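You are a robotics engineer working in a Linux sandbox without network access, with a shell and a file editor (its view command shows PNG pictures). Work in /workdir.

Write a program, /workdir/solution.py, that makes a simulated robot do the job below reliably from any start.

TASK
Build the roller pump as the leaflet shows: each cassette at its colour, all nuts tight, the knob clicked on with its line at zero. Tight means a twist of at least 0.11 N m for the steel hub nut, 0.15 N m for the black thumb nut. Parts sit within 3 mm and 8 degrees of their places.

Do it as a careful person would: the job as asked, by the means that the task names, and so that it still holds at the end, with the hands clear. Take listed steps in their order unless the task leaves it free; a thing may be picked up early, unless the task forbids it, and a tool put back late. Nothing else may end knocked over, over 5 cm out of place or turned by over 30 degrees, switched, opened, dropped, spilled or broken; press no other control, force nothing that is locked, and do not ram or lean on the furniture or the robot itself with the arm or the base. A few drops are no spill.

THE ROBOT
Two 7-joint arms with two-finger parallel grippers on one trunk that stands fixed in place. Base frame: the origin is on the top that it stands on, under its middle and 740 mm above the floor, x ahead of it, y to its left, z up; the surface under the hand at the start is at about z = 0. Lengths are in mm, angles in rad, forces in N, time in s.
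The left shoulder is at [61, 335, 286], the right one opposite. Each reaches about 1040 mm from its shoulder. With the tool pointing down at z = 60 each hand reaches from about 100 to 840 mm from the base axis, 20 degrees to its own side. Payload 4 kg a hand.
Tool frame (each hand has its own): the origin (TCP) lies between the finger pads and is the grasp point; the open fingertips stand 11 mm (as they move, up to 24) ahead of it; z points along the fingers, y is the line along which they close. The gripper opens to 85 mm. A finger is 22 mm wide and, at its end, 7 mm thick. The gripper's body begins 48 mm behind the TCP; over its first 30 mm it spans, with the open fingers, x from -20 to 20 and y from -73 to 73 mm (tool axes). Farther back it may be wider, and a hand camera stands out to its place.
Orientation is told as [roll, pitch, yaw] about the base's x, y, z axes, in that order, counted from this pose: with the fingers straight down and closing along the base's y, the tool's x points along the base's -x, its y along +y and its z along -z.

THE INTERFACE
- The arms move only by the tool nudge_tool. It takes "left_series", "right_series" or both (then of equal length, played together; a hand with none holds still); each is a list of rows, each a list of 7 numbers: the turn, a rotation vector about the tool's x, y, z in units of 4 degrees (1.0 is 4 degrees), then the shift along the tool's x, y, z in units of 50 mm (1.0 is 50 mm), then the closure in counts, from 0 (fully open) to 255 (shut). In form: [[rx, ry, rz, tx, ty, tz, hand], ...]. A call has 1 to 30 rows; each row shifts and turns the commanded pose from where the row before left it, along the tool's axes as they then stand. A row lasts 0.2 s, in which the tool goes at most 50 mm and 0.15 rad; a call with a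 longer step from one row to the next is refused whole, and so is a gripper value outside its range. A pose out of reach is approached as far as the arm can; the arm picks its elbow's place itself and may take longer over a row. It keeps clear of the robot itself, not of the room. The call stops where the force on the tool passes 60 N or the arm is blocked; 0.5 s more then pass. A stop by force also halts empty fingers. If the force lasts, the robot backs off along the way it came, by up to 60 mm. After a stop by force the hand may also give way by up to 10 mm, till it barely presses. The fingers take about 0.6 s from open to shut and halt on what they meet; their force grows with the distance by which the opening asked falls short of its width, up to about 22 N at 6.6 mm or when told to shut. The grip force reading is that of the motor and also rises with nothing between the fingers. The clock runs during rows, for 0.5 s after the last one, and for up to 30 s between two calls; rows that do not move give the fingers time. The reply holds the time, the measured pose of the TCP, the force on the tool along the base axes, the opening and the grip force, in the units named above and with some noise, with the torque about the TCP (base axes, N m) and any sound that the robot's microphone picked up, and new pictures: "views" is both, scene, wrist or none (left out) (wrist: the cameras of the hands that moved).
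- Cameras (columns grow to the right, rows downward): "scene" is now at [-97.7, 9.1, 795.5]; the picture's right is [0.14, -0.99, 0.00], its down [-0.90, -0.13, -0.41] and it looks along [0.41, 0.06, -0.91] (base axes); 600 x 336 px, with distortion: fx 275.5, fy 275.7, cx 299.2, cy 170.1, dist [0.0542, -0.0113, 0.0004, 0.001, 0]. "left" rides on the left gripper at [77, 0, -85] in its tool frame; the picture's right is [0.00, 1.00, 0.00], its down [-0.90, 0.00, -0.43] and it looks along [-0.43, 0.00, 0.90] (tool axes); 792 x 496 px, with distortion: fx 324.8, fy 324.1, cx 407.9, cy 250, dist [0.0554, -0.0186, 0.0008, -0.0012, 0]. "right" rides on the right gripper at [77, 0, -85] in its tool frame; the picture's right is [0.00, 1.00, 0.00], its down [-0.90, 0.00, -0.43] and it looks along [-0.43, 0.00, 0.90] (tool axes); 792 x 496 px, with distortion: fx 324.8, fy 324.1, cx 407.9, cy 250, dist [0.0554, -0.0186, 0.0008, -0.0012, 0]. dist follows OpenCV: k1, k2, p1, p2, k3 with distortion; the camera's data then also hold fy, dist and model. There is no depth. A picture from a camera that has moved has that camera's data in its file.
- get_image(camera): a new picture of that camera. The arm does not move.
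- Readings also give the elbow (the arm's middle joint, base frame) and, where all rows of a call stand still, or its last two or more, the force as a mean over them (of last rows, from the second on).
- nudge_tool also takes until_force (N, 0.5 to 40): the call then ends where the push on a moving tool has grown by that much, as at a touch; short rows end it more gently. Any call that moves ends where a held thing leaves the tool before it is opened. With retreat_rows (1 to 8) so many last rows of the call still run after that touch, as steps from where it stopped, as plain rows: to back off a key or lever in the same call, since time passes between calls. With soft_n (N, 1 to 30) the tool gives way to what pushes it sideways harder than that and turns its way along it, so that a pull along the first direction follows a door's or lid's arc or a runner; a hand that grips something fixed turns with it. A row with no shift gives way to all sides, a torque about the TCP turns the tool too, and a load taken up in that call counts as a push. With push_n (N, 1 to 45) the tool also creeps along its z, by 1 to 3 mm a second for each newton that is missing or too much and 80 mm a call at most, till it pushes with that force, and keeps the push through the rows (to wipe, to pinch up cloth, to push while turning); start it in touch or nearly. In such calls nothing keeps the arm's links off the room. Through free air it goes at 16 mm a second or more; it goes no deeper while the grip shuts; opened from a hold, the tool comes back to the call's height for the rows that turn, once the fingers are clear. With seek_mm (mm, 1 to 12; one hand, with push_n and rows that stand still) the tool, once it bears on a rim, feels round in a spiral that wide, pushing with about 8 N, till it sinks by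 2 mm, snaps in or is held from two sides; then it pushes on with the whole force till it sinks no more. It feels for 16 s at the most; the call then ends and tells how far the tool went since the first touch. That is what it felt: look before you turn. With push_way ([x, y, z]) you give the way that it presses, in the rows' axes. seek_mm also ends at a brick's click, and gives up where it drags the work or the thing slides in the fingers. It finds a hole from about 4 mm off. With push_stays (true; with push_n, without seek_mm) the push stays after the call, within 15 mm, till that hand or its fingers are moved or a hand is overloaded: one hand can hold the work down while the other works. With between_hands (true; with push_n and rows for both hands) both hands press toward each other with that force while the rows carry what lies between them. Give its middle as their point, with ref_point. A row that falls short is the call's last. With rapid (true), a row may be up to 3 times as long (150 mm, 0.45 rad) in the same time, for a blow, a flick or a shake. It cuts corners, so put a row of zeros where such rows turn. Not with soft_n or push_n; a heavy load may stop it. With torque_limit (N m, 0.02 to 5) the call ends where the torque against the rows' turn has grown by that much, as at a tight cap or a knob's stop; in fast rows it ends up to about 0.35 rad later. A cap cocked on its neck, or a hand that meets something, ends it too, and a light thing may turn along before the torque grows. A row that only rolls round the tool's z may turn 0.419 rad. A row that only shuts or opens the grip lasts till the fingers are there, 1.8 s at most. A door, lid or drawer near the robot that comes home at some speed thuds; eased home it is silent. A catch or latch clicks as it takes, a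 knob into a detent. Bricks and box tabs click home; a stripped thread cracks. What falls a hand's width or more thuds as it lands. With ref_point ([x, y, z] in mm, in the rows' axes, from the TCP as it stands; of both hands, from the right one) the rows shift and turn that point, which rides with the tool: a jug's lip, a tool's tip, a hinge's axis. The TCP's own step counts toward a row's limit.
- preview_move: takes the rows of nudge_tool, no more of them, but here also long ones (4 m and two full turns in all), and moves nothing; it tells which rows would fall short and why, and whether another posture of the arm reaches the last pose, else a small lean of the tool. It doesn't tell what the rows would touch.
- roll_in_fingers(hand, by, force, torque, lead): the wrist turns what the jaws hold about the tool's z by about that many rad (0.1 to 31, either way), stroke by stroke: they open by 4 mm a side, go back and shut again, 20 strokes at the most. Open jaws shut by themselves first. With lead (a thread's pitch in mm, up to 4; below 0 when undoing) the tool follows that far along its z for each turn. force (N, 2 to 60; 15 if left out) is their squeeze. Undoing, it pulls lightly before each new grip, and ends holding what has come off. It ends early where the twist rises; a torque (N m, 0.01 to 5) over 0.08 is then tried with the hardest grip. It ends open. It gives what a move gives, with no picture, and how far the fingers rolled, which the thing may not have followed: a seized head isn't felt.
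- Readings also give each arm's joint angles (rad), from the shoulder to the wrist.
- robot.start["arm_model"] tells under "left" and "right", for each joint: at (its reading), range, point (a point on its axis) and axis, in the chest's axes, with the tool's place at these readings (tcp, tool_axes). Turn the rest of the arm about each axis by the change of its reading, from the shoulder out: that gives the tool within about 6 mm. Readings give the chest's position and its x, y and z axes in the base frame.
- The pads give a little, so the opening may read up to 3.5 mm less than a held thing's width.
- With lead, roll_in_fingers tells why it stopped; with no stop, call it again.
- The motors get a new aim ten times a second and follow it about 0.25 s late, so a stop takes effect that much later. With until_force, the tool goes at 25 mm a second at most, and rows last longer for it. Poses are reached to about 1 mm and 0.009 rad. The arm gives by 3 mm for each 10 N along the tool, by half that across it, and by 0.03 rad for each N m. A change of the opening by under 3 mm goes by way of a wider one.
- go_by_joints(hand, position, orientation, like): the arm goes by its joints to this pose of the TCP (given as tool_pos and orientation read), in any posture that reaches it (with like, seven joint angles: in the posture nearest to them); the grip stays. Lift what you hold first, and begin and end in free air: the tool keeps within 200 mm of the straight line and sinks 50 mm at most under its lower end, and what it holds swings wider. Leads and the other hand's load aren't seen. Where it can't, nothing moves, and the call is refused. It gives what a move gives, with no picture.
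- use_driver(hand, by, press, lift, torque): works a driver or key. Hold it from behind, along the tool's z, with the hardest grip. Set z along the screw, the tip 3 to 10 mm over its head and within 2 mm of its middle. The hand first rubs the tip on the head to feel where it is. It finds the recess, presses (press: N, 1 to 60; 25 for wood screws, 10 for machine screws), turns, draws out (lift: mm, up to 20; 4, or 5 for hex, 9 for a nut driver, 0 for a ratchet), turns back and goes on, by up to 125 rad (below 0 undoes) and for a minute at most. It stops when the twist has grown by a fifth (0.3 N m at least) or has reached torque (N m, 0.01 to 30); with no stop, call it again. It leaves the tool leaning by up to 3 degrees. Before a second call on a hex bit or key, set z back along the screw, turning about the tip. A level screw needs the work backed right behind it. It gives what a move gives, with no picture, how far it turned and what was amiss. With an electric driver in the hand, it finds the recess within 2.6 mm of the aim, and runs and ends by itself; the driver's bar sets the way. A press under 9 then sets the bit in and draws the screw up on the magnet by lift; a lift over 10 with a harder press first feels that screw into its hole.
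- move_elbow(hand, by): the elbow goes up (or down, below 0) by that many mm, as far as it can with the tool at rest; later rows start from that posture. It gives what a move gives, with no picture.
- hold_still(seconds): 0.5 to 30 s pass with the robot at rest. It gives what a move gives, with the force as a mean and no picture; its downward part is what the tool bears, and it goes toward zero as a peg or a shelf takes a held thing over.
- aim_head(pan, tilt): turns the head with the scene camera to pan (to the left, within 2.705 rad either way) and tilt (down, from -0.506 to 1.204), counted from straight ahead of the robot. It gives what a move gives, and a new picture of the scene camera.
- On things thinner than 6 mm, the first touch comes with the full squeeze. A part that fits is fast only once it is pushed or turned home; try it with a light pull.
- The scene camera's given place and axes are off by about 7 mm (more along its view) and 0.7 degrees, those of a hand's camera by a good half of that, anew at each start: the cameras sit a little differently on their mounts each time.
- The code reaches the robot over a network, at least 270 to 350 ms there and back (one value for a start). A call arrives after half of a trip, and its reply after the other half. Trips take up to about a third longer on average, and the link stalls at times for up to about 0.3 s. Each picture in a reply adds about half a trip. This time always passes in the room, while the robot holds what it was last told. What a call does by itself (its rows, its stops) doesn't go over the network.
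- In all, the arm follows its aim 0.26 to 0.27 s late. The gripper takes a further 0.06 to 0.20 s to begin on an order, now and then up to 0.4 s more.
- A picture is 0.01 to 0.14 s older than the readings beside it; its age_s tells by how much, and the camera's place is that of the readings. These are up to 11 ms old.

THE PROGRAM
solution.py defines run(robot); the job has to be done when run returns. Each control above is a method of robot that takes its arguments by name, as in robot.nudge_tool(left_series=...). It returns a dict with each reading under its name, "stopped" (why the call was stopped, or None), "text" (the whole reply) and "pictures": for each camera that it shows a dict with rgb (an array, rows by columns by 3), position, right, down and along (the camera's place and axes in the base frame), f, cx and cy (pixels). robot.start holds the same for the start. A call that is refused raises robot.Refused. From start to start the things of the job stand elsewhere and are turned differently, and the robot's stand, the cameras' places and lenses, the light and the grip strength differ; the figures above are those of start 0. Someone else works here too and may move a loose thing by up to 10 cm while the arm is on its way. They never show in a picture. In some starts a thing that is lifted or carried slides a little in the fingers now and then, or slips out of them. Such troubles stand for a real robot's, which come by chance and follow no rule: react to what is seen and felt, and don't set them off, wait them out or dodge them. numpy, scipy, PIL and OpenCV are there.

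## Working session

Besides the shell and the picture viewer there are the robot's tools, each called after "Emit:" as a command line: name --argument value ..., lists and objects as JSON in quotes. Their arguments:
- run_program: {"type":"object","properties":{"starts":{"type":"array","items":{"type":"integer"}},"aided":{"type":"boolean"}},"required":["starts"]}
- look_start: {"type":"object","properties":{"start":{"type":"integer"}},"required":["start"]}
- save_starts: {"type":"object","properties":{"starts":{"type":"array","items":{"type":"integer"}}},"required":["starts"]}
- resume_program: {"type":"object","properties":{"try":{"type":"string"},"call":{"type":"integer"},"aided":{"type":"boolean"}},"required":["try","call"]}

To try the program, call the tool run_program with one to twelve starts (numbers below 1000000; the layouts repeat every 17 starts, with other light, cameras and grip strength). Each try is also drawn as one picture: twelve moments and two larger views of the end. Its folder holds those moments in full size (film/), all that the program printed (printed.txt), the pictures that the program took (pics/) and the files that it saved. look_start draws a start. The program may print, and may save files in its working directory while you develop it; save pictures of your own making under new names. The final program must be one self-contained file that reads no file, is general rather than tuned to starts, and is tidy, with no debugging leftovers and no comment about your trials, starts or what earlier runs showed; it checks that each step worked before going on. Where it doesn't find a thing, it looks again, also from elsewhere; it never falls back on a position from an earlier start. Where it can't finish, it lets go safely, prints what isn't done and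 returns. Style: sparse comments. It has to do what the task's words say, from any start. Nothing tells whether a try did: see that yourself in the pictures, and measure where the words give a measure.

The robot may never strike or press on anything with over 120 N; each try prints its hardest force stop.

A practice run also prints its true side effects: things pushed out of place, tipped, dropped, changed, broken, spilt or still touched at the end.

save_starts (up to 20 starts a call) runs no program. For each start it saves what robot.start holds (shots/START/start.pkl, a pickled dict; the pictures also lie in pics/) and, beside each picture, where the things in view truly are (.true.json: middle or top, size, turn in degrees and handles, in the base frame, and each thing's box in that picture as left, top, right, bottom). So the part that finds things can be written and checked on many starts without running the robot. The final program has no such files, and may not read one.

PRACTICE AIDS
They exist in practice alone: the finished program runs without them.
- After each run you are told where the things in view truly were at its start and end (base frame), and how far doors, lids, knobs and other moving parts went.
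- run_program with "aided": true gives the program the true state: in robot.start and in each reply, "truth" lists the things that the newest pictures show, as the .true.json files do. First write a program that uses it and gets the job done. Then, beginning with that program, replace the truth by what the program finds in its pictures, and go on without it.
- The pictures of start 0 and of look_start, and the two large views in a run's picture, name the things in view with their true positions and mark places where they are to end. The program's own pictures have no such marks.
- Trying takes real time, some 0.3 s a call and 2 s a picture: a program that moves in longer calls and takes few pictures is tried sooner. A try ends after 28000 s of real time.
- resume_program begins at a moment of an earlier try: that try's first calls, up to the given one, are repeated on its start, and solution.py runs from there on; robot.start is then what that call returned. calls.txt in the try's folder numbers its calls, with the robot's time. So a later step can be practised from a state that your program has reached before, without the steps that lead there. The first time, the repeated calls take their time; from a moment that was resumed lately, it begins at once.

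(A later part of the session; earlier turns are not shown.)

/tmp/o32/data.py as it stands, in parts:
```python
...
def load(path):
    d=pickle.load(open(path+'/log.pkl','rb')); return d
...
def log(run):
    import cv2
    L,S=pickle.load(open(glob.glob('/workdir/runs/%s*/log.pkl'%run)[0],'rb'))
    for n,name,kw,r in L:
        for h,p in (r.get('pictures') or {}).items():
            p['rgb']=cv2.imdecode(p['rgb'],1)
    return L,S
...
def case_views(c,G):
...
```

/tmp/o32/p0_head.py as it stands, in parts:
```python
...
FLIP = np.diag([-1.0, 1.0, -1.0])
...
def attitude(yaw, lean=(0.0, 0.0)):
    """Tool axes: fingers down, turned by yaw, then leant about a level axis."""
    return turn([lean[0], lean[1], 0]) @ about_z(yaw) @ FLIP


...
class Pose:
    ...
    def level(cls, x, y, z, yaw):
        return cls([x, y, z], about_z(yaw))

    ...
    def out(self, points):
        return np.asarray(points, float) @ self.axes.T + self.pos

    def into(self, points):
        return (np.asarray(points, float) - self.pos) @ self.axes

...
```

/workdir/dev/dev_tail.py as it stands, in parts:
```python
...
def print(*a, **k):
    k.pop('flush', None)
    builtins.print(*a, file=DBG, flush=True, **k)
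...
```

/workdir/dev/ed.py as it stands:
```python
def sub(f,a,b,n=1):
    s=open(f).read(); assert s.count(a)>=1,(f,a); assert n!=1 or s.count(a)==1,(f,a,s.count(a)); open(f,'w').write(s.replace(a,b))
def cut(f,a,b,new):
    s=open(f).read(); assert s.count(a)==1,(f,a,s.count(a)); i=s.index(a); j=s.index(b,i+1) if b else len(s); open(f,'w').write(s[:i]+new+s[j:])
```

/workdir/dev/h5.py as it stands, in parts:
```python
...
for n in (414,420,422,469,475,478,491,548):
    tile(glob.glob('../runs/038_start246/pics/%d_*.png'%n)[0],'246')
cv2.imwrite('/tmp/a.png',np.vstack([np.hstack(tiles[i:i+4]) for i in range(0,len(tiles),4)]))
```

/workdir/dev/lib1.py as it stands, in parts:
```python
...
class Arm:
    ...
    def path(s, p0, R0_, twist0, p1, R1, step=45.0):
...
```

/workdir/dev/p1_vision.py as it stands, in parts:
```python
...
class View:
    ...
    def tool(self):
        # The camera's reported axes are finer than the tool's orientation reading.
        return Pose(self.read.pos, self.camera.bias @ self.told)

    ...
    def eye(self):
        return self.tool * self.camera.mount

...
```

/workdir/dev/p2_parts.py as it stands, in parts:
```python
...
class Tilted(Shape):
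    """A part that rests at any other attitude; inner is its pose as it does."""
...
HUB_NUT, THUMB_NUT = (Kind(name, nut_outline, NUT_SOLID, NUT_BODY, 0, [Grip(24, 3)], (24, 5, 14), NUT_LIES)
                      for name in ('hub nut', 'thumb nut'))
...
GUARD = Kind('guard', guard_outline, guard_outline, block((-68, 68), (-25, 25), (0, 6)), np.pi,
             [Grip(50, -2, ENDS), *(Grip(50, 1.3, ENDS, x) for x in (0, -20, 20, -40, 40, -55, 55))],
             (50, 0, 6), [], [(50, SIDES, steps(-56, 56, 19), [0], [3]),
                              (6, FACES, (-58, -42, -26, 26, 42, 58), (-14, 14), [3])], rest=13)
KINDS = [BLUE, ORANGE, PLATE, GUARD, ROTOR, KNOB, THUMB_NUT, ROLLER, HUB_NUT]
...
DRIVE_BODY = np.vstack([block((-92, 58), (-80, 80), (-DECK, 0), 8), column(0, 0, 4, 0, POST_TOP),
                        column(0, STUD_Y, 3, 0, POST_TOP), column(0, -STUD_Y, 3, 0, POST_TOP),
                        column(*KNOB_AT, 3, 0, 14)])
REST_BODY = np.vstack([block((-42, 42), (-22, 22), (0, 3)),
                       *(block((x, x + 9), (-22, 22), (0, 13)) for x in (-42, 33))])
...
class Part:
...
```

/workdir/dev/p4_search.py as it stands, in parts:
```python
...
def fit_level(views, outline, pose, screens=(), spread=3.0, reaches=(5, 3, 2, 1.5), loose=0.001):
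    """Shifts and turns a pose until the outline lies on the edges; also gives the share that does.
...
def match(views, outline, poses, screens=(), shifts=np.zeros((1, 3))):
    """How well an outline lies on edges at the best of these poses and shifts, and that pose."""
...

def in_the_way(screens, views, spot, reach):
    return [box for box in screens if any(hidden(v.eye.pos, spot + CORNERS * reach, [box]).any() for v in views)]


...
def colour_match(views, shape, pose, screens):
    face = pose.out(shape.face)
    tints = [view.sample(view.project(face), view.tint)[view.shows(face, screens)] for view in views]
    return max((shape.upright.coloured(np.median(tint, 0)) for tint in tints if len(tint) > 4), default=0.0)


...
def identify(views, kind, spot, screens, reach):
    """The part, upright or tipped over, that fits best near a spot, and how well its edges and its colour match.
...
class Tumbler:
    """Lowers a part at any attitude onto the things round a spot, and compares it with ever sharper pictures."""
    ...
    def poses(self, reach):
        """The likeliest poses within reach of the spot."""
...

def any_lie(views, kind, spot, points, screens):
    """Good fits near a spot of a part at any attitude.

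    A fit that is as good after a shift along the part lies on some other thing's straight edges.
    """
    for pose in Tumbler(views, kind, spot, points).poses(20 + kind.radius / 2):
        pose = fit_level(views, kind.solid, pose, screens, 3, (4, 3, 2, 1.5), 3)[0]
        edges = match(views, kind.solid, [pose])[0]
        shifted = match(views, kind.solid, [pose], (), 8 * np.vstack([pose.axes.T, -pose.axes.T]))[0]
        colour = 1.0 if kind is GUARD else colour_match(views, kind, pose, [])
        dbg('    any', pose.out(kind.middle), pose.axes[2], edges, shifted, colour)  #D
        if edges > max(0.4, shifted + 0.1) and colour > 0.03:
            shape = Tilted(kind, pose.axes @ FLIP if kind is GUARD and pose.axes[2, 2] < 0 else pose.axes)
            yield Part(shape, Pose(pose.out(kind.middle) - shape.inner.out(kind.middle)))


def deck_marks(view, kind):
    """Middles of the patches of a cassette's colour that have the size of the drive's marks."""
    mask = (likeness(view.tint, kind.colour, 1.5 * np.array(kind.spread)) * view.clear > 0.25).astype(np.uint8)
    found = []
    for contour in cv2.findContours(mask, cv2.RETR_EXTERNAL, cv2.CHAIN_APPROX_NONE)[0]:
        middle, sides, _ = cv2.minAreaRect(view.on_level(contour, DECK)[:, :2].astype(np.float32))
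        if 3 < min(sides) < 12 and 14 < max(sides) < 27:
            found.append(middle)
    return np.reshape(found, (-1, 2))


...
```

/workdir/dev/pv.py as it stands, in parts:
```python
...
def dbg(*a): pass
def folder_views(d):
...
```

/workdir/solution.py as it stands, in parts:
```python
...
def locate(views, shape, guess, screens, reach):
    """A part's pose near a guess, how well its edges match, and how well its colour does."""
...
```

View /tmp/a.png

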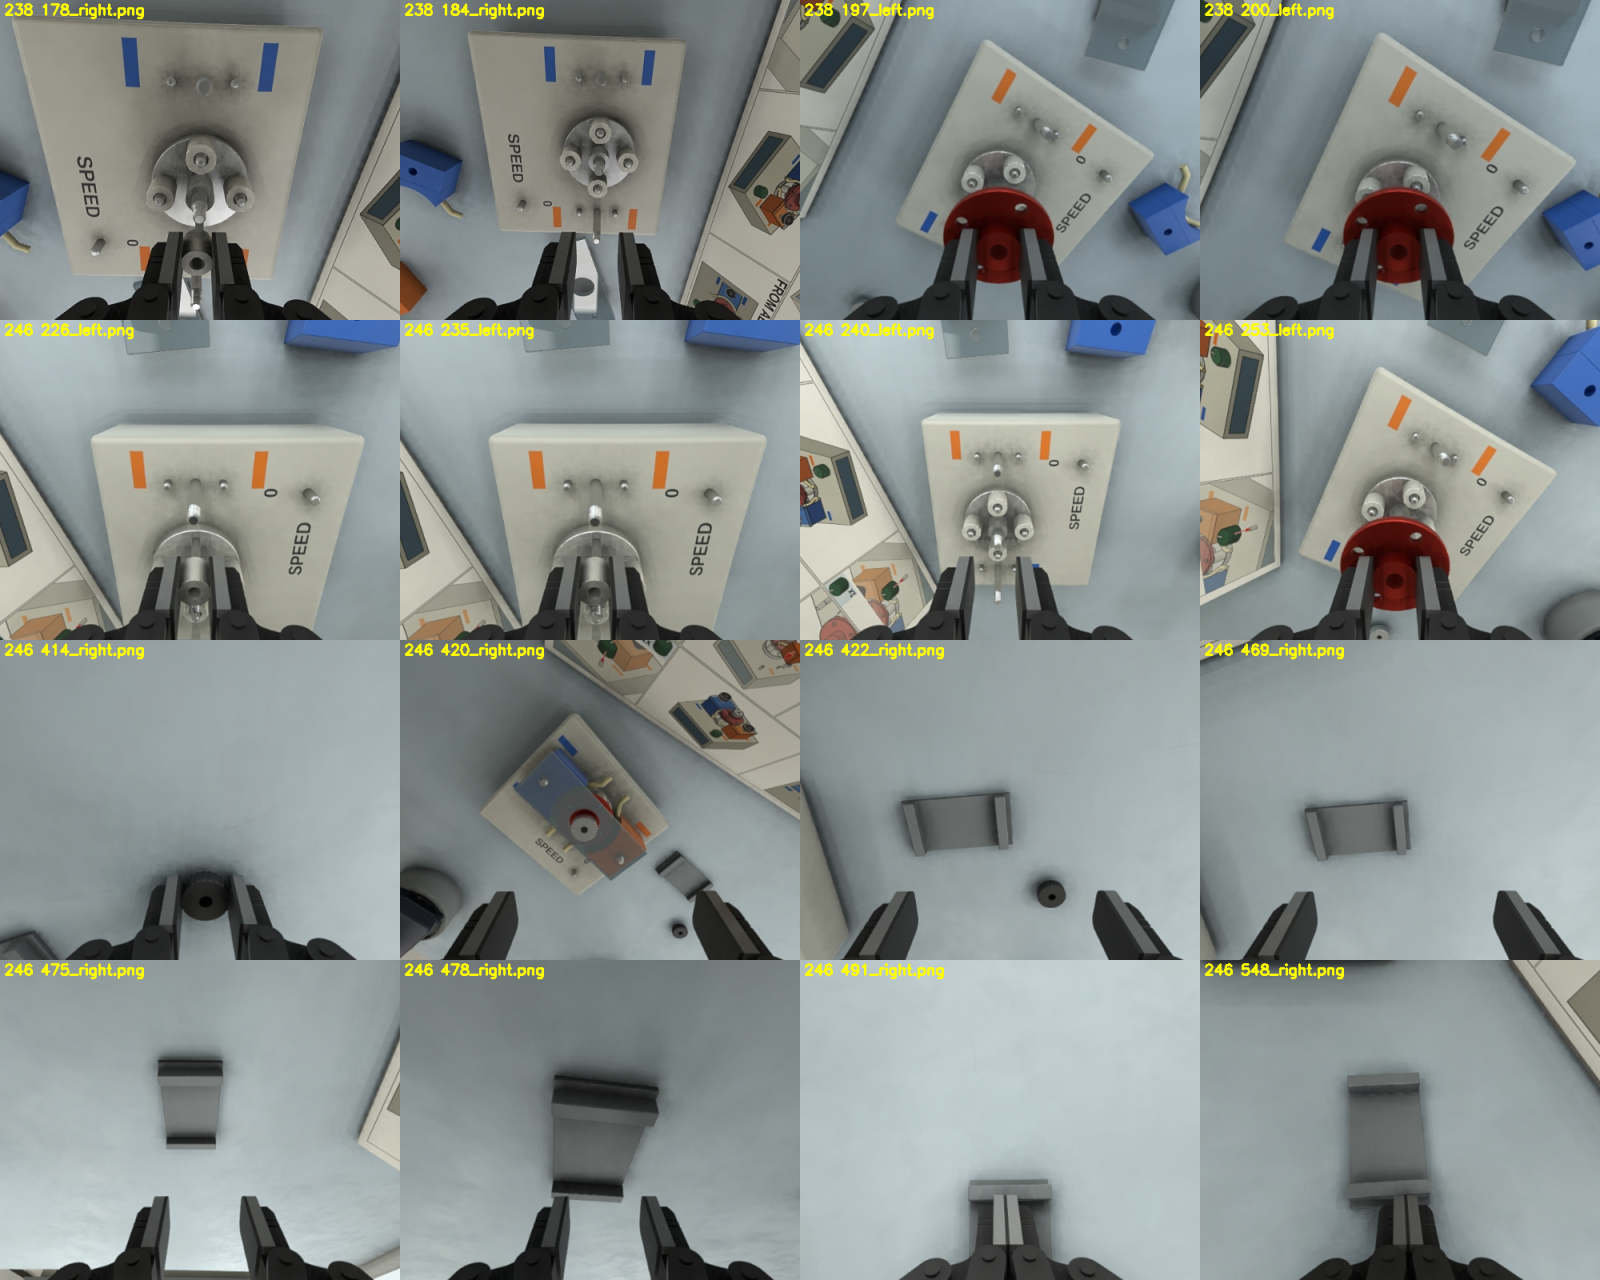

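```bash
cd /workdir/dev; cat > h6.py <<'EOF'
from pv import *
import sys
view,drive,ns=folder_views('../runs/038_start246')
scr=[(drive * Pose([-17, 0, -30]), [76, 81, 31])]
rest=Pose.level(312,-240,0,np.radians(-85)); pts=np.vstack([drive.out(DRIVE_BODY),rest.out(REST_BODY)])
cases=[(422,424,428),(469,471,473),(516,518,520),(522,524,526),(597,599,603),(630,632,634),(662,664,666),(696,698,700),(745,747,749),(776,778,780)]
for c in cases[int(sys.argv[1])::2]:
    vs=[view(n) for n in c]; spot=np.r_[np.mean([v.tool.out([0,0,115])[:2] for v in vs],0),0]
    p,e,col=identify(vs[:2],THUMB_NUT,spot,scr,10.5)
    m=match(vs,p.kind.solid,[p.pose])[0]; ax=(p.pose*p.kind.inner).axes
    sh=match(vs,p.kind.solid,[p.pose],(),8*np.vstack([np.eye(3),-np.eye(3)])@rest.axes.T)[0]
    odd=list(any_lie(vs,THUMB_NUT,spot,pts,scr))
    print(c,'spot',spot.round(),'lie',THUMB_NUT.lies.index(p.kind),rest.into(p.pose.pos).round(),'edges %.2f colour %.2f 3view %.2f shifted %.2f'%(e,col,m,sh),'| odd',[(rest.into(o.pose.pos).round().tolist(),round(float(match(vs,o.kind.solid,[o.pose])[0]),2)) for o in odd[:1]],flush=True)
EOF
export OMP_NUM_THREADS=1 OPENBLAS_NUM_THREADS=1; python -c "
from pv import *
folder_views('../runs/038_start246')"; python h6.py 0 > /tmp/o0 & python h6.py 1 > /tmp/o1; wait; cat /tmp/o0 /tmp/o1; cat t_id.py | head -n 30
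```

```text
cal 6 [-1.59  4.74  0.    1.36  2.23  1.88  0.01 -0.   -0.    4.5  -3.87 -4.36  0.01  0.01  0.  ] 0.9685630428144634 [290.41 -50.91  60.2 ]
(422, 424, 428) spot [ 306. -273.    0.] lie 2 [37.  2.  0.] edges 0.34 colour 0.80 3view 0.17 shifted 0.28 | odd []
(516, 518, 520) spot [ 343. -245.    0.] lie 2 [16. 33.  0.] edges 0.29 colour 0.09 3view 0.22 shifted 0.24 | odd []
(597, 599, 603) spot [ 328. -310.    0.] lie 2 [74. 21. -0.] edges 0.39 colour 0.39 3view 0.25 shifted 0.34 | odd []
(662, 664, 666) spot [ 348. -305.    0.] lie 2 [65. 30. -0.] edges 0.37 colour 0.46 3view 0.27 shifted 0.35 | odd []
(745, 747, 749) spot [ 339. -301.    0.] lie 2 [54. 31.  0.] edges 0.38 colour 0.12 3view 0.25 shifted 0.28 | odd []
(469, 471, 473) spot [ 343. -318.    0.] lie 2 [81. 32. -0.] edges 0.38 colour 0.84 3view 0.25 shifted 0.32 | odd []
(522, 524, 526) spot [ 345. -313.    0.] lie 2 [86. 27. -0.] edges 0.34 colour 0.38 3view 0.26 shifted 0.34 | odd []
(630, 632, 634) spot [ 344. -302.    0.] lie 2 [75. 29. -0.] edges 0.35 colour 0.31 3view 0.27 shifted 0.33 | odd []
(696, 698, 700) spot [ 330. -302.    0.] lie 2 [64. 23.  0.] edges 0.42 colour 0.42 3view 0.27 shifted 0.37 | odd []
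(776, 778, 780) spot [ 346. -290.    0.] lie 2 [64. 32. -0.] edges 0.32 colour 0.33 3view 0.25 shifted 0.33 | odd []
from data import *
exec(src('p0_head.py','p1_vision.py','p2_parts.py','p3_arm.py','p4_search.py','dev_truth.py'))
np.set_printoptions(precision=1,suppress=True,linewidth=200)
def dbg(*a): pass
import time
BY={k.name:k for k in KINDS}
cases=pickle.load(open('cases.pkl','rb'))
ims=[]
for i,c in enumerate(cases):
    if c['kind']!='guard': continue
    vs=case_views(c,globals()); t=c['truth']; t0=time.time()
    for views in (vs[:1],vs[1:]):
      if not views: continue
      for off in ((3,-2),(-8,6)):
        spot=np.array([t['centre'][0]+off[0],t['centre'][1]+off[1],0.]); t0=time.time()
        p,e=identify(views,GUARD,spot,[],14)
        print(i,len(views),t['tilt'],'%.2f'%e,p.pose.out([0,0,3])-t['centre'],np.degrees(np.arccos(p.pose.axes[2,2])).round(1),'low %.1f'%p.pose.out(GUARD.body)[:,2].min(),'%.1fs'%(time.time()-t0))
    v=views[-1] if views else vs[0]; im,M=crop(v,t['centre'],90,320); im=np.ascontiguousarray(im.clip(0,255).astype(np.uint8))
    for u in v.project(p.pose.out(p.kind.solid(p.pose.into(v.eye.pos))[::2,:3])): im[tuple(np.clip(np.round(M@[*u,1]),0,319).astype(int)[::-1])]=(255,255,0)
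    ims.append(im)
mont(ims,4,1)
```

```bash
cd /workdir/dev; python - <<'EOF'
from ed import *
cut('p4_search.py', 'def any_lie(', 'def deck_marks', '''def any_lie(views, kind, spot, points, screens):
    """Good fits near a spot of a part at any attitude."""
    for pose in Tumbler(views, kind, spot, points).poses(20 + kind.radius / 2):
        pose = fit_level(views, kind.solid, pose, screens, 3, (4, 3, 2, 1.5), 3)[0]
        if (match(views, kind.solid, [pose])[0] > 0.4 and distinctness(views, kind, pose) > 0.1
                and (kind is GUARD or colour_match(views, kind, pose, []) > 0.03)):
            shape = Tilted(kind, pose.axes @ FLIP if kind is GUARD and pose.axes[2, 2] < 0 else pose.axes)
            yield Part(shape, Pose(pose.out(kind.middle) - shape.inner.out(kind.middle)))


''')
sub('p4_search.py', 'def in_the_way(', '''def distinctness(views, shape, pose, screens=()):
    """How much worse a fit gets when it is shifted; one on some other thing's straight edges hardly does."""
    shifts = 8 * np.vstack([pose.axes.T, -pose.axes.T])
    return match(views, shape.solid, [pose], screens)[0] - match(views, shape.solid, [pose], screens, shifts)[0]


def in_the_way(''')
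EOF
cat > h7.py <<'EOF'
from pv import *
import sys,re
BY={k.name:k for k in KINDS}
if sys.argv[1]=='decoy':
    view,drive,ns=folder_views('../runs/038_start246'); scr=[(drive * Pose([-17, 0, -30]), [76, 81, 31])]; out=[]
    for c in [(422,424),(469,471),(516,518),(522,524),(597,599),(630,632),(662,664),(696,698),(745,747),(776,778)]:
        vs=[view(n) for n in c]; spot=np.r_[np.mean([v.tool.out([0,0,115])[:2] for v in vs],0),0]
        p,e,col=identify(vs,THUMB_NUT,spot,scr,10.5); out.append(distinctness(vs,p.kind,p.pose,scr))
    print('decoys',np.array(out)); sys.exit()
rows=[]
for d in sorted(glob.glob('../runs/0[123]*_start*'))[int(sys.argv[1])::2]:
    if not os.path.exists(d+'/log.pkl') or not os.path.exists(d+'/dbg.txt') or d.split('/')[-1][:3]<'018': continue
    L=open(d+'/dbg.txt').read().split('\n')
    hits=[(re.match(r'\[(\d+) \d+\] inspected (.+?) (%s) ([1-3]) \[(.*?)\] (\S+) (\S+) (\S+) True'%'|'.join(BY),l),L[i+1]) for i,l in enumerate(L[:-1])]
    hits=[h for h in hits if h[0]]
    if not hits: continue
    LOG,SN=pickle.load(open(d+'/log.pkl','rb'))
    if not SN: continue
    snap=SN[0][1]; P=[(n,h,r) for n,_,_,r in LOG for h in (r.get('pictures') or {})]
    scr=[(Pose(*snap['drive']) * Pose([-17, 0, -30]), [76, 81, 31])]
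    for m,nxt in hits:
        n=int(m[1]); vs=case_views(dict(snap=snap,views=[(h,r) for k,h,r in P if k<=n][-2:]),globals())
        kind=BY[m[3]]
        if int(m[4])>=len(kind.lies): continue
        lie=kind.lies[int(m[4])]; pose=Pose.level(*map(float,m[5].split()),np.radians(float(m[6])))
        rows.append((round(float(distinctness(vs,lie,pose,scr)),2),d.split('/')[-1],n,m[3],m[4],m[5],m[7],nxt[-45:] if 'truth' in nxt else ''))
rows.sort(); print(len(rows),np.percentile([r[0] for r in rows],[5,25,50]))
for r in rows[:9]: print(*r)
EOF
export OMP_NUM_THREADS=1 OPENBLAS_NUM_THREADS=1; (timeout 150 python h7.py 0 > /tmp/o0 2>&1) & timeout 150 python h7.py 1 > /tmp/o1 2>&1; wait; cat /tmp/o0 /tmp/o1; python h7.py decoy
```

```text
37 [0.1  0.2  0.27]
-0.01 032_start536 340 hub nut 2 570.91 257.33  -0.   0.54 [340 711]    truth ([566.0, 257.0, 12.0], 90)
0.06 032_start536 384 hub nut 2 454.4  296.45  -0.   0.52 [384 814]    truth ([454.0, 296.0, 13.0], 90)
0.11 027_start215 136 hub nut 2 575.72 224.22  -0.   0.51 
0.14 032_start536 300 hub nut 3 381.    57.94   0.   0.56 [300 616]    truth ([380.0, 58.0, 7.0], 180)
0.15 032_start536 86 knob 2 333.77  -2.85   0.   0.50 [86 189]    truth ([331.0, -4.0, 14.0], 147)
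0.16 029_start520 111 hub nut 3 302.19  35.57  -0.   0.53 [111 248]    truth ([302.0, 36.0, 7.0], 180)
0.16 033_start538 118 hub nut 3 432.46 215.46   0.   0.57 [118 298]    truth ([432.0, 215.0, 7.0], 180)
0.17 029_start526 177 hub nut 3 364.61 -37.19  -0.   0.62 [177 382]    truth ([365.0, -37.0, 7.0], 180)
0.17 033_start538 134 hub nut 3 443.93 215.8   -0.   0.59 [134 347]    truth []
36 [0.16 0.2  0.26]
0.13 033_start541 83 hub nut 3 522.66 268.6   -0.   0.56 [83 197]    truth ([524.0, 269.0, 7.0], 180)
0.16 020_start151 459 thumb nut 3  407.86 -286.18   -0.   0.75 
0.16 032_start531 184 roller 1 160.09  56.25   0.   0.68 [184 417]    truth ([160.0, 56.0, 7.0], 90)
0.16 033_start541 98 hub nut 3 544.87 268.2   -0.   0.57 [98 240]    truth ([545.0, 269.0, 7.0], 180)
0.17 032_start537 329 hub nut 3  231.04 -168.76   -0.   0.51 [329 677]    truth []
0.18 033_start539 126 hub nut 3 439.57 122.42  -0.   0.60 [126 314]    truth ([439.0, 122.0, 7.0], 180)
0.19 032_start531 141 roller 1 129.86  43.13   0.   0.63 [141 333]    truth ([130.0, 43.0, 7.0], 90)
0.19 032_start537 309 hub nut 3 379.46 -53.44  -0.   0.66 [309 626]    truth ([379.0, -54.0, 7.0], 180)
0.19 033_start539 141 hub nut 3 463.65 123.48  -0.   0.60 [141 363]    truth []
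decoys [-0.07 -0.04  0.03 -0.05 -0.07 -0.05 -0.07 -0.08 -0.02 -0.07]
```

```bash
cd /workdir; md5sum solution.py dev/final_v3.py; ls dev; cat dev/final.sh; grep -n "distinctness" dev/p*.py; grep -n "def inspect" -A55 dev/p6_job.py
```

```text
13b31e5cd51cffaf6b1449206986d49a  solution.py
13b31e5cd51cffaf6b1449206986d49a  dev/final_v3.py
a1.py
a10.py
a11.py
a2.py
a3.py
a4.py
a5.py
a6.py
a7.py
a8.py
a9.py
b1.py
b10.py
b11.py
b2.py
b3.py
b4.py
b5.py
b6.py
b7.py
b8.py
b9.py
build.sh
c1.py
cal006.pkl
cal1.py
cal2.py
calcache.pkl
cases.pkl
d1.py
d2.py
d3.py
d4.py
d5.py
data.py
dbg.txt
dev_tail.py
dev_truth.py
e1.py
e2.py
e3.py
e4.py
ed.py
ex1.py
ex2.py
ex3.py
ex4.py
ex5.py
f1.py
f2.py
f3.py
f4.py
f5.py
f6.py
f7.py
final.sh
final_v1.py
final_v2.py
final_v3.py
fk.py
g1.py
g2.py
h1.py
h2.py
h3.py
h4.py
h5.py
h6.py
h7.py
layouts.pkl
leaf_err.pkl
leaf_err2.pkl
lib0.py
lib1.py
m1.py
m2.py
m3.py
m4.py
m5.py
m6.py
m7.py
meas1.py
meas2.py
mock.py
mont.py
moves.pkl
old
old13
old15
old18
old20
old22
old32
old34
old38
old_p6_job.txt
p0_head.py
p1_vision.py
p2_parts.py
p3_arm.py
p4_search.py
p5_plan.py
p6_job.py
prof.py
pv.py
s1.py
s2.py
s3.py
s4.py
s5.py
s6.py
t_edge.py
t_edge2.py
t_fk.py
t_geo.py
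t_geo2.py
t_geo3.py
t_hand.py
t_id.py
t_leaf.py
t_leaf2.py
t_leaf3.py
t_leaf4.py
t_leaf5.py
t_lie.py
t_link.py
t_link2.py
t_plan.py
t_r.py
t_riv.py
t_stat.py
t_sus.py
t_tab.py
t_tab2.py
t_why.py
v1.py
v2.py
vis0.py
x1.py
x10.py
x11.py
x12.py
x13.py
x14.py
x15.py
x2.py
x3.py
x4.py
x5.py
x6.py
x7.py
x8.py
x9.py
#!/bin/bash
cd /workdir/dev
cat $(ls p[0-9]_*.py) | grep -v '#D$' > ../solution.py
python -m pyflakes ../solution.py; python -c "import ast;ast.parse(open('/workdir/solution.py').read())"
dev/p4_search.py:147:def distinctness(views, shape, pose, screens=()):
dev/p4_search.py:294:        if (match(views, kind.solid, [pose])[0] > 0.4 and distinctness(views, kind, pose) > 0.1
191:    def inspect(self, guess):
192-        """Looks from several sides at a place where a part may lie, and takes note of how it does."""
193-        bench, kind, looks = self.bench, guess.kind.upright, self.looks_at(guess)
194-        views, screens = list(islice(looks, 2)), bench.screens()
195-        if not views:
196-            return
197-        floor = guess.points[:, 2].min()
198-        spot = np.array([*guess.pose.pos[:2], floor * (floor > DECK / 2)])
199-        self.inspected.append(spot)
200-        rivals = [k for k in LOOK_ALIKES if bench.open_seats(k)] if kind in LOOK_ALIKES else [kind]
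201-        fits = [identify(views, rival, spot, screens, 5 + kind.face_radius / 2) for rival in rivals]
202-        worth = [edges * colour ** 0.25 * (1.2 if part.kind.upright is kind else 1) for part, edges, colour in fits]
203-        part, edges, colour = fits[np.argmax(worth)]
204-        there = edges > 0.3 and colour > 0.03
205-        if part.kind in KINDS:
206-            part.pose, sharp, colour = locate(views, part.kind, part.pose, screens, 2)
207-            there = sharp > 0.85 * part.kind.sure and colour > 0.1
208-            dbg('  upright', sharp, colour)  #D
209-        dbg('inspected', kind.name, part.kind.name, part.kind.upright.lies.index(part.kind), part.pose.pos, np.degrees(part.pose.yaw), edges, colour, there)  #D
210-        found = [part] if there and bench.vacant(part.pose.pos) else []
211-        if not found or edges < (0.65 if kind.radius > 20 else 0.45):
212-            views += islice(looks, 1)
213-            found += bench.odd_lies(views, kind, spot) if len(views) > 2 else []
214-        if found:
215-            bench.add(max(found, key=lambda fit: match(views, fit.kind.solid, [fit.pose])[0] + 0.07 * (fit is part)))
216-            dbg('  taken', lie_no(bench.loose[-1].kind), bench.loose[-1].pose.pos, bench.loose[-1].kind.inner.axes[2], np.array([match(views, f.kind.solid, [f.pose])[0] for f in found]))  #D
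217-
218-    def suspects(self):
219-        """Where missing parts seem to lie, seen from round the hand, from over the drive and from all round."""
220-        bench, arm, views = self.bench, self.last_arm, []
221-        below = Pose([*arm.pose.pos[:2], 250], attitude(0))
222-        near = [Pose(below.pos, attitude(arm.azimuth(below) - twist)) * Pose([20, 0, 0])
223-                for twist in np.radians([180, 270, 90])]
224-        near = [(arm, pose) for pose in near
225-                if arm.spare_reach(pose) > 0 and clearance(pose, 85, bench.obstacles(arm)) > 20]
226-        wide = sorted(self.lookouts(LOOKOUTS), key=lambda place: place[0] is not arm)
227-        rounds = [near, wide, self.lookouts(MORE_LOOKOUTS)]
228-        rounds.insert(1 if norm((below.pos - bench.drive.pos)[:2]) < 160 else 2, None)
229-        for places in rounds:
230-            if places is None:
231-                yield from self.suspects_on_drive()
232-                continue
233-            for view in self.look_from(places):
234-                views.append(view)
235-                yield from (part for match, part in bench.suspects(views)[:2] if match > 0.3)
236-        yield from (part for _, part in bench.suspects(views)[:4])
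237-        for kind, spot in product(bench.missing(), bench.drive.out(QUARTERS)):
238-            if kind.radius > 20:
239-                yield Part(kind, Pose(spot, bench.drive.axes))
240-
241-    def suspects_on_drive(self):
242-        bench = self.bench
243-        views = list(islice(self.looks_at(Part(ROTOR, bench.drive.raised(POST_TOP))), 3))
244-        for kind, spot in product(bench.missing(), bench.drive.out(QUARTERS)):
245-            if kind.radius > 20 and len(views) > 2:
246-                yield from islice(bench.odd_lies(views, kind, spot), 1)
```

```bash
cd /workdir/dev; sed -n 135,165p p4_search.py; sed -n 280,300p p4_search.py; grep -n "def suspects" -A45 p4_search.py p5_plan.py | head -90; cat ed.py
```

```text
            if len(edges):
                uv, normal = edge_pixels(view, view.eye.inverse() * pose, edges)
                middle = pose.out(edges[:, :3].mean(0))
                ridges = view.sample(uv + (view.project(middle + shifts) - view.project(middle))[:, None], view.ridges)
                nx, ny = normal.T
                total += ridges[..., 0] @ (nx * nx - ny * ny) + ridges[..., 1] @ (2 * nx * ny)
                count += len(edges)
        if total.max() / count > best[0]:
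            best = total.max() / count, Pose(pose.pos + shifts[total.argmax()], pose.axes)
    return best


def distinctness(views, shape, pose, screens=()):
    """How much worse a fit gets when it is shifted; one on some other thing's straight edges hardly does."""
    shifts = 8 * np.vstack([pose.axes.T, -pose.axes.T])
    return match(views, shape.solid, [pose], screens)[0] - match(views, shape.solid, [pose], screens, shifts)[0]


def in_the_way(screens, views, spot, reach):
    return [box for box in screens if any(hidden(v.eye.pos, spot + CORNERS * reach, [box]).any() for v in views)]


def pixel_size(views, spot):
    return min(norm(view.eye.pos - spot) for view in views) / views[0].lens[0, 0]


def colour_match(views, shape, pose, screens):
    face = pose.out(shape.face)
    tints = [view.sample(view.project(face), view.tint)[view.shows(face, screens)] for view in views]
    return max((shape.upright.coloured(np.median(tint, 0)) for tint in tints if len(tint) > 4), default=0.0)

            turns = np.tile(turns, (brood, 1, 1)) @ turn(jolts[:, :3] / levers)
            shifts = np.clip(np.tile(shifts, (brood, 1)) + jolts[:, 3:], -bounds, bounds)
            scores = self.rate(turns, shifts, blur)
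            best = scores.reshape(brood, count).argmax(0) * count + np.arange(count)
            best = best[np.argsort(-scores[best])[:int(0.6 * count)]]
            turns, shifts, blur = turns[best], shifts[best], max(0.7, 0.8 * blur)
        middles = self.middles(turns, shifts)
        return [Pose(middle - axes @ self.kind.middle, axes) for axes, middle in zip(turns, middles)]


def any_lie(views, kind, spot, points, screens):
    """Good fits near a spot of a part at any attitude."""
    for pose in Tumbler(views, kind, spot, points).poses(20 + kind.radius / 2):
        pose = fit_level(views, kind.solid, pose, screens, 3, (4, 3, 2, 1.5), 3)[0]
        if (match(views, kind.solid, [pose])[0] > 0.4 and distinctness(views, kind, pose) > 0.1
                and (kind is GUARD or colour_match(views, kind, pose, []) > 0.03)):
            shape = Tilted(kind, pose.axes @ FLIP if kind is GUARD and pose.axes[2, 2] < 0 else pose.axes)
            yield Part(shape, Pose(pose.out(kind.middle) - shape.inner.out(kind.middle)))


def deck_marks(view, kind):
p5_plan.py:122:    def suspects(self, views, on_drive=False):
p5_plan.py-123-        """Missing parts that the views may show, as (match, part), the likeliest first."""
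p5_plan.py-124-        chart, found = self.chart(views), []
p5_plan.py-125-        for kind in self.missing():
p5_plan.py-126-            spots = (spot for spot in chart.spots(kind) if self.on_table(spot) and self.vacant(spot))
p5_plan.py-127-            for spot in self.ledges() if on_drive else islice(spots, 5):
p5_plan.py-128-                near = chart.best_views(kind, spot)
p5_plan.py-129-                if near:
p5_plan.py-130-                    reach = 13 if on_drive else 0.5 * kind.face_radius + 5
p5_plan.py-131-                    part, edges, colour = identify(near, kind, spot, chart.screens, reach)
p5_plan.py-132-                    if self.vacant(part.pose.pos):
p5_plan.py-133-                        found.append((edges * min(1, 0.5 + 5 * colour), part))
p5_plan.py-134-        return sorted(found, key=lambda suspect: -suspect[0])
p5_plan.py-135-
p5_plan.py-136-    def odd_lies(self, views, kind, spot):
p5_plan.py-137-        """Sound fits of a part at any attitude near a spot; but for the bulky ones it has to lean on something."""
p5_plan.py-138-        points, bulky = self.obstacles(self.arms[0]), kind.radius > 20 and kind is not GUARD
p5_plan.py-139-        support = cKDTree(points)
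p5_plan.py-140-        if bulky or support.query(spot)[0] < 2 * kind.radius + 25:
p5_plan.py-141-            for part in any_lie(views, kind, spot, points, self.screens()):
p5_plan.py-142-                foot, leans = part.pose.pos, support.query(part.points)[0].min() < 8
p5_plan.py-143-                if (bulky or leans) and self.on_table(foot) and (kind.radius > 20 or self.vacant(foot)):
p5_plan.py-144-                    yield part
p5_plan.py-145-
p5_plan.py-146-    def obstacles(self, arm, without=None):
p5_plan.py-147-        """Points on everything that this arm must keep off, but for one part."""
p5_plan.py-148-        points = [TRUNK_BODY, self.walls, arm.column, self.other(arm).column, self.other(arm).parked_links()]
p5_plan.py-149-        fixed = [(self.drive, DRIVE_BODY), (self.rest, REST_BODY),
p5_plan.py-150-                 (self.leaflet, LEAFLET_BODY) if self.leaflet else (Pose([0, 0, 0]), UNSEEN_BODY)]
p5_plan.py-151-        points += [pose.out(body) for pose, body in fixed if pose]
p5_plan.py-152-        return np.vstack(points + [part.points for part in self.loose + self.mounted() if part is not without])
p5_plan.py-153-
p5_plan.py-154-    def screens(self):
p5_plan.py-155-        """Boxes round the big things that can hide a part."""
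p5_plan.py-156-        boxes = [(Pose([0, 0, 22]), [50, 50, 24]), (Pose([-10, 0, 105]), [92, 26, 20]),
p5_plan.py-157-                 (Pose([-35, 0, 370]), [40, 24, 330])]
p5_plan.py-158-        boxes += [(Pose.level(*arm.shoulder[:2], 170, yaw), [47, 28, 175])
p5_plan.py-159-                  for arm in self.arms for yaw in (0, TAU / 6, TAU / 3)]
p5_plan.py-160-        if self.drive:
p5_plan.py-161-            boxes.append((self.drive * Pose([-17, 0, -30]), [76, 81, 31]))
p5_plan.py-162-        if self.leaflet:
p5_plan.py-163-            boxes += [(self.leaflet * Pose([80, 0, 131], turn([0, np.pi / 6, 0])), [6, 213, 158]),
p5_plan.py-164-                      (self.leaflet * Pose([98, 0, 10]), [100, 213, 14])]
p5_plan.py-165-        return boxes
p5_plan.py-166-
p5_plan.py-167-    def mounted_screens(self):
def sub(f,a,b,n=1):
    s=open(f).read(); assert s.count(a)>=1,(f,a); assert n!=1 or s.count(a)==1,(f,a,s.count(a)); open(f,'w').write(s.replace(a,b))
def cut(f,a,b,new):
    s=open(f).read(); assert s.count(a)==1,(f,a,s.count(a)); i=s.index(a); j=s.index(b,i+1) if b else len(s); open(f,'w').write(s[:i]+new+s[j:])
```

```bash
cd /workdir; diff <(cat $(ls dev/p[0-9]_*.py) | grep -v '#D$') solution.py; sed -n 246,330p dev/p6_job.py
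```

```text
1132,1137d1131
< def distinctness(views, shape, pose, screens=()):
<     """How much worse a fit gets when it is shifted; one on some other thing's straight edges hardly does."""
<     shifts = 8 * np.vstack([pose.axes.T, -pose.axes.T])
<     return match(views, shape.solid, [pose], screens)[0] - match(views, shape.solid, [pose], screens, shifts)[0]
< 
< 
1276c1270,1273
<     """Good fits near a spot of a part at any attitude."""
---
>     """Good fits near a spot of a part at any attitude.
> 
>     A fit that is as good after a shift along the part lies on some other thing's straight edges.
>     """
1279,1280c1276,1279
<         if (match(views, kind.solid, [pose])[0] > 0.4 and distinctness(views, kind, pose) > 0.1
<                 and (kind is GUARD or colour_match(views, kind, pose, []) > 0.03)):
---
>         edges = match(views, kind.solid, [pose])[0]
>         shifted = match(views, kind.solid, [pose], (), 8 * np.vstack([pose.axes.T, -pose.axes.T]))[0]
>         colour = 1.0 if kind is GUARD else colour_match(views, kind, pose, [])
>         if edges > max(0.4, shifted + 0.1) and colour > 0.03:
                yield from islice(bench.odd_lies(views, kind, spot), 1)
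        yield from (part for match, part in bench.suspects(views[:2], on_drive=True)[:3] if match > 0.25)

    def find_missing(self, patience):
        """Inspects the likely places, but none that has had that many looks already."""
        self.search_due, earlier = False, len(self.inspected)
        for part in self.suspects():
            looks = [norm((part.pose.pos - spot)[:2]) < 8 for spot in self.inspected]
            if part.kind.upright in self.bench.missing() and sum(looks) < patience and not any(looks[earlier:]):
                dbg('suspect', part.kind.name, part.pose.pos)  #D
                self.inspect(part)
                if not self.bench.missing():
                    break

    # Taking and setting down

    def sight(self, arm, part, close):
        """Corrects the pose of a loose part by a new picture."""
        view, screens, kind = arm.look(), self.bench.screens(), part.kind
        if self.bench.blind(arm, part, view.tool) > 0.5:
            return
        if close:
            pose, share = fit_level([view], kind.outline, part.pose, screens)
            there = share > (0.5 if kind in KINDS else 0.3)
            dbg('close', pose.pos - part.pose.pos, np.degrees(pose.yaw - part.pose.yaw), share)  #D
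        else:
            pose, edges, colour = locate([view], kind, part.pose, screens, 6)
            there = edges > 0.85 * kind.sure and (colour > 0.05 or kind not in KINDS)
            dbg('sight', pose.pos - part.pose.pos, np.degrees(pose.yaw - part.pose.yaw), edges, colour)  #D
        if not there:
            self.bench.loose.remove(part)
            raise Trouble(f'the {kind.name} is not where it was')
        change, part.pose = part.pose.inverse() * pose, pose
        if norm(change.pos) > 5 or abs(change.yaw) > 0.2:
            raise Trouble(f'the {kind.name} does not lie as it seemed to')

    def pick(self, grasp):
        arm, part, name = grasp.arm, grasp.part, grasp.part.kind.name
        dbg('pick', name, lie_no(part.kind), part.pose.pos, arm.name, grasp.worth, grasp.width, np.degrees(yaw_and_lean(grasp.goal.axes)[1]), np.degrees(arm.twist(grasp.goal)))  #D
        self.bench.failed.append(grasp.goal)  # until the part is in the hand
        arm.aim_jaws(grasp.width + SPREAD)
        self.go(arm, grasp.goal.backed(HOVER))
        self.sight(arm, part, close=False)
        nearest = grasp.tool.into(part.kind.body)[:, 2].min()
        arm.move(grasp.goal.backed(tip_reach(grasp.width) - nearest + 9))
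        self.sight(arm, part, close=True)
        if arm.feel(grasp.goal, 6, step=5):
            raise Trouble(f'the fingers met something at the {name}')
        arm.settle(grasp.goal, 0.8, 2)
        arm.jaws(0)
        self.bench.loose.remove(part)
        view = arm.look()
        dbg('shut', arm.width, arm.pose.into(grasp.goal.pos), arm.force)  #D
        if abs(arm.width - grasp.width) > 3.5:
            arm.jaws(grasp.width + SPREAD)
            raise Trouble(f'the {name} was not gripped')
        self.bench.failed.pop()
        arm.load = Load(part, view, grasp.landing)
        arm.move(*grasp.way_out(arm.pose), step=25)

    def set_down(self, arm, place=None):
        """Puts the load at a place, or at the nearest free one, and takes note of how it lies then."""
        load = arm.load
        if not place:
            held = Grasp(0, arm, Part(load.kind, arm.pose * load.pose), load.width, load.pose.inverse(), load.landing)
            places = chain(self.bench.handy_places(held), islice(self.bench.free_places(held), 0, 60, 3))
            place = next((place for place in places if self.bench.can_carry(held, place)), None)
            if not place:
                raise Trouble(f'no free place for the {load.kind.name}')
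        self.go(arm, (place * load.pose.inverse()).raised(90))
        arm.move((place * load.pose.inverse()).raised(25))
        sure = load.kind in KINDS and load.follow(arm.look()) != 'unclear'
        goal = place * load.pose.inverse()
        if sure:
            arm.move(goal.raised(10))
        arm.feel(goal.raised(-6), 3, step=2)
        dbg('set down', place.pos, arm.pose.pos - goal.pos, arm.force)  #D
        part = Part(load.kind, Pose.level(*(arm.pose * load.pose).out(load.kind.middle)[:2], 0, place.yaw))
        part.pose = part.pose * Pose(-load.kind.middle * [1, 1, 0])
        sure = sure and abs(arm.pose.pos[2] - goal.pos[2]) < 3
        self.bench.used.append((load.kind, place.pos[:2]))
        arm.jaws(load.width + SPREAD)
        arm.load = None
        arm.move(arm.pose.backed(45), arm.pose.backed(45).raised(60), step=25)
        if sure:
```

```bash
cd /workdir/dev; export OMP_NUM_THREADS=1 OPENBLAS_NUM_THREADS=1
python - <<'E'
from ed import sub
sub('p6_job.py',"""        there = edges > 0.3 and colour > 0.03
        if part.kind in KINDS:
            part.pose, sharp, colour = locate(views, part.kind, part.pose, screens, 2)
            there = sharp > 0.85 * part.kind.sure and colour > 0.1
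            dbg('  upright', sharp, colour)  #D
""","""        if part.kind in KINDS:
            part.pose, sharp, colour = locate(views, part.kind, part.pose, screens, 2)
            there = sharp > 0.85 * part.kind.sure and colour > 0.1
            dbg('  upright', sharp, colour)  #D
        else:
            distinct = edges > 0.48 or distinctness(views, part.kind, part.pose, screens) > 0.05
            there = edges > 0.3 and colour > 0.03 and distinct
""")
E
./final.sh; cd ..; awk 'length>120' solution.py | wc -l; grep -c "dbg\|#D" solution.py; python -c "
import runpy; g=runpy.run_path('solution.py'); print('run' in g)"; cp solution.py dev/final_v4.py; diff dev/final_v3.py solution.py; cat dev/h7.py | head -60
```

```text
0
0
True
1131a1132,1137
> def distinctness(views, shape, pose, screens=()):
>     """How much worse a fit gets when it is shifted; one on some other thing's straight edges hardly does."""
>     shifts = 8 * np.vstack([pose.axes.T, -pose.axes.T])
>     return match(views, shape.solid, [pose], screens)[0] - match(views, shape.solid, [pose], screens, shifts)[0]
> 
> 
1270,1273c1276
<     """Good fits near a spot of a part at any attitude.
< 
<     A fit that is as good after a shift along the part lies on some other thing's straight edges.
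<     """
---
>     """Good fits near a spot of a part at any attitude."""
1276,1279c1279,1280
<         edges = match(views, kind.solid, [pose])[0]
<         shifted = match(views, kind.solid, [pose], (), 8 * np.vstack([pose.axes.T, -pose.axes.T]))[0]
<         colour = 1.0 if kind is GUARD else colour_match(views, kind, pose, [])
<         if edges > max(0.4, shifted + 0.1) and colour > 0.03:
---
>         if (match(views, kind.solid, [pose])[0] > 0.4 and distinctness(views, kind, pose) > 0.1
>                 and (kind is GUARD or colour_match(views, kind, pose, []) > 0.03)):
1919d1919
<         there = edges > 0.3 and colour > 0.03
1922a1923,1925
>         else:
>             distinct = edges > 0.48 or distinctness(views, part.kind, part.pose, screens) > 0.05
>             there = edges > 0.3 and colour > 0.03 and distinct
from pv import *
import sys,re
BY={k.name:k for k in KINDS}
if sys.argv[1]=='decoy':
    view,drive,ns=folder_views('../runs/038_start246'); scr=[(drive * Pose([-17, 0, -30]), [76, 81, 31])]; out=[]
    for c in [(422,424),(469,471),(516,518),(522,524),(597,599),(630,632),(662,664),(696,698),(745,747),(776,778)]:
        vs=[view(n) for n in c]; spot=np.r_[np.mean([v.tool.out([0,0,115])[:2] for v in vs],0),0]
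        p,e,col=identify(vs,THUMB_NUT,spot,scr,10.5); out.append(distinctness(vs,p.kind,p.pose,scr))
    print('decoys',np.array(out)); sys.exit()
rows=[]
for d in sorted(glob.glob('../runs/0[123]*_start*'))[int(sys.argv[1])::2]:
    if not os.path.exists(d+'/log.pkl') or not os.path.exists(d+'/dbg.txt') or d.split('/')[-1][:3]<'018': continue
    L=open(d+'/dbg.txt').read().split('\n')
    hits=[(re.match(r'\[(\d+) \d+\] inspected (.+?) (%s) ([1-3]) \[(.*?)\] (\S+) (\S+) (\S+) True'%'|'.join(BY),l),L[i+1]) for i,l in enumerate(L[:-1])]
    hits=[h for h in hits if h[0]]
    if not hits: continue
    LOG,SN=pickle.load(open(d+'/log.pkl','rb'))
    if not SN: continue
    snap=SN[0][1]; P=[(n,h,r) for n,_,_,r in LOG for h in (r.get('pictures') or {})]
    scr=[(Pose(*snap['drive']) * Pose([-17, 0, -30]), [76, 81, 31])]
    for m,nxt in hits:
        n=int(m[1]); vs=case_views(dict(snap=snap,views=[(h,r) for k,h,r in P if k<=n][-2:]),globals())
        kind=BY[m[3]]
        if int(m[4])>=len(kind.lies): continue
        lie=kind.lies[int(m[4])]; pose=Pose.level(*map(float,m[5].split()),np.radians(float(m[6])))
        rows.append((round(float(distinctness(vs,lie,pose,scr)),2),d.split('/')[-1],n,m[3],m[4],m[5],m[7],nxt[-45:] if 'truth' in nxt else ''))
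rows.sort(); print(len(rows),np.percentile([r[0] for r in rows],[5,25,50]))
for r in rows[:9]: print(*r)
python3.13: No module named pyflakes
```

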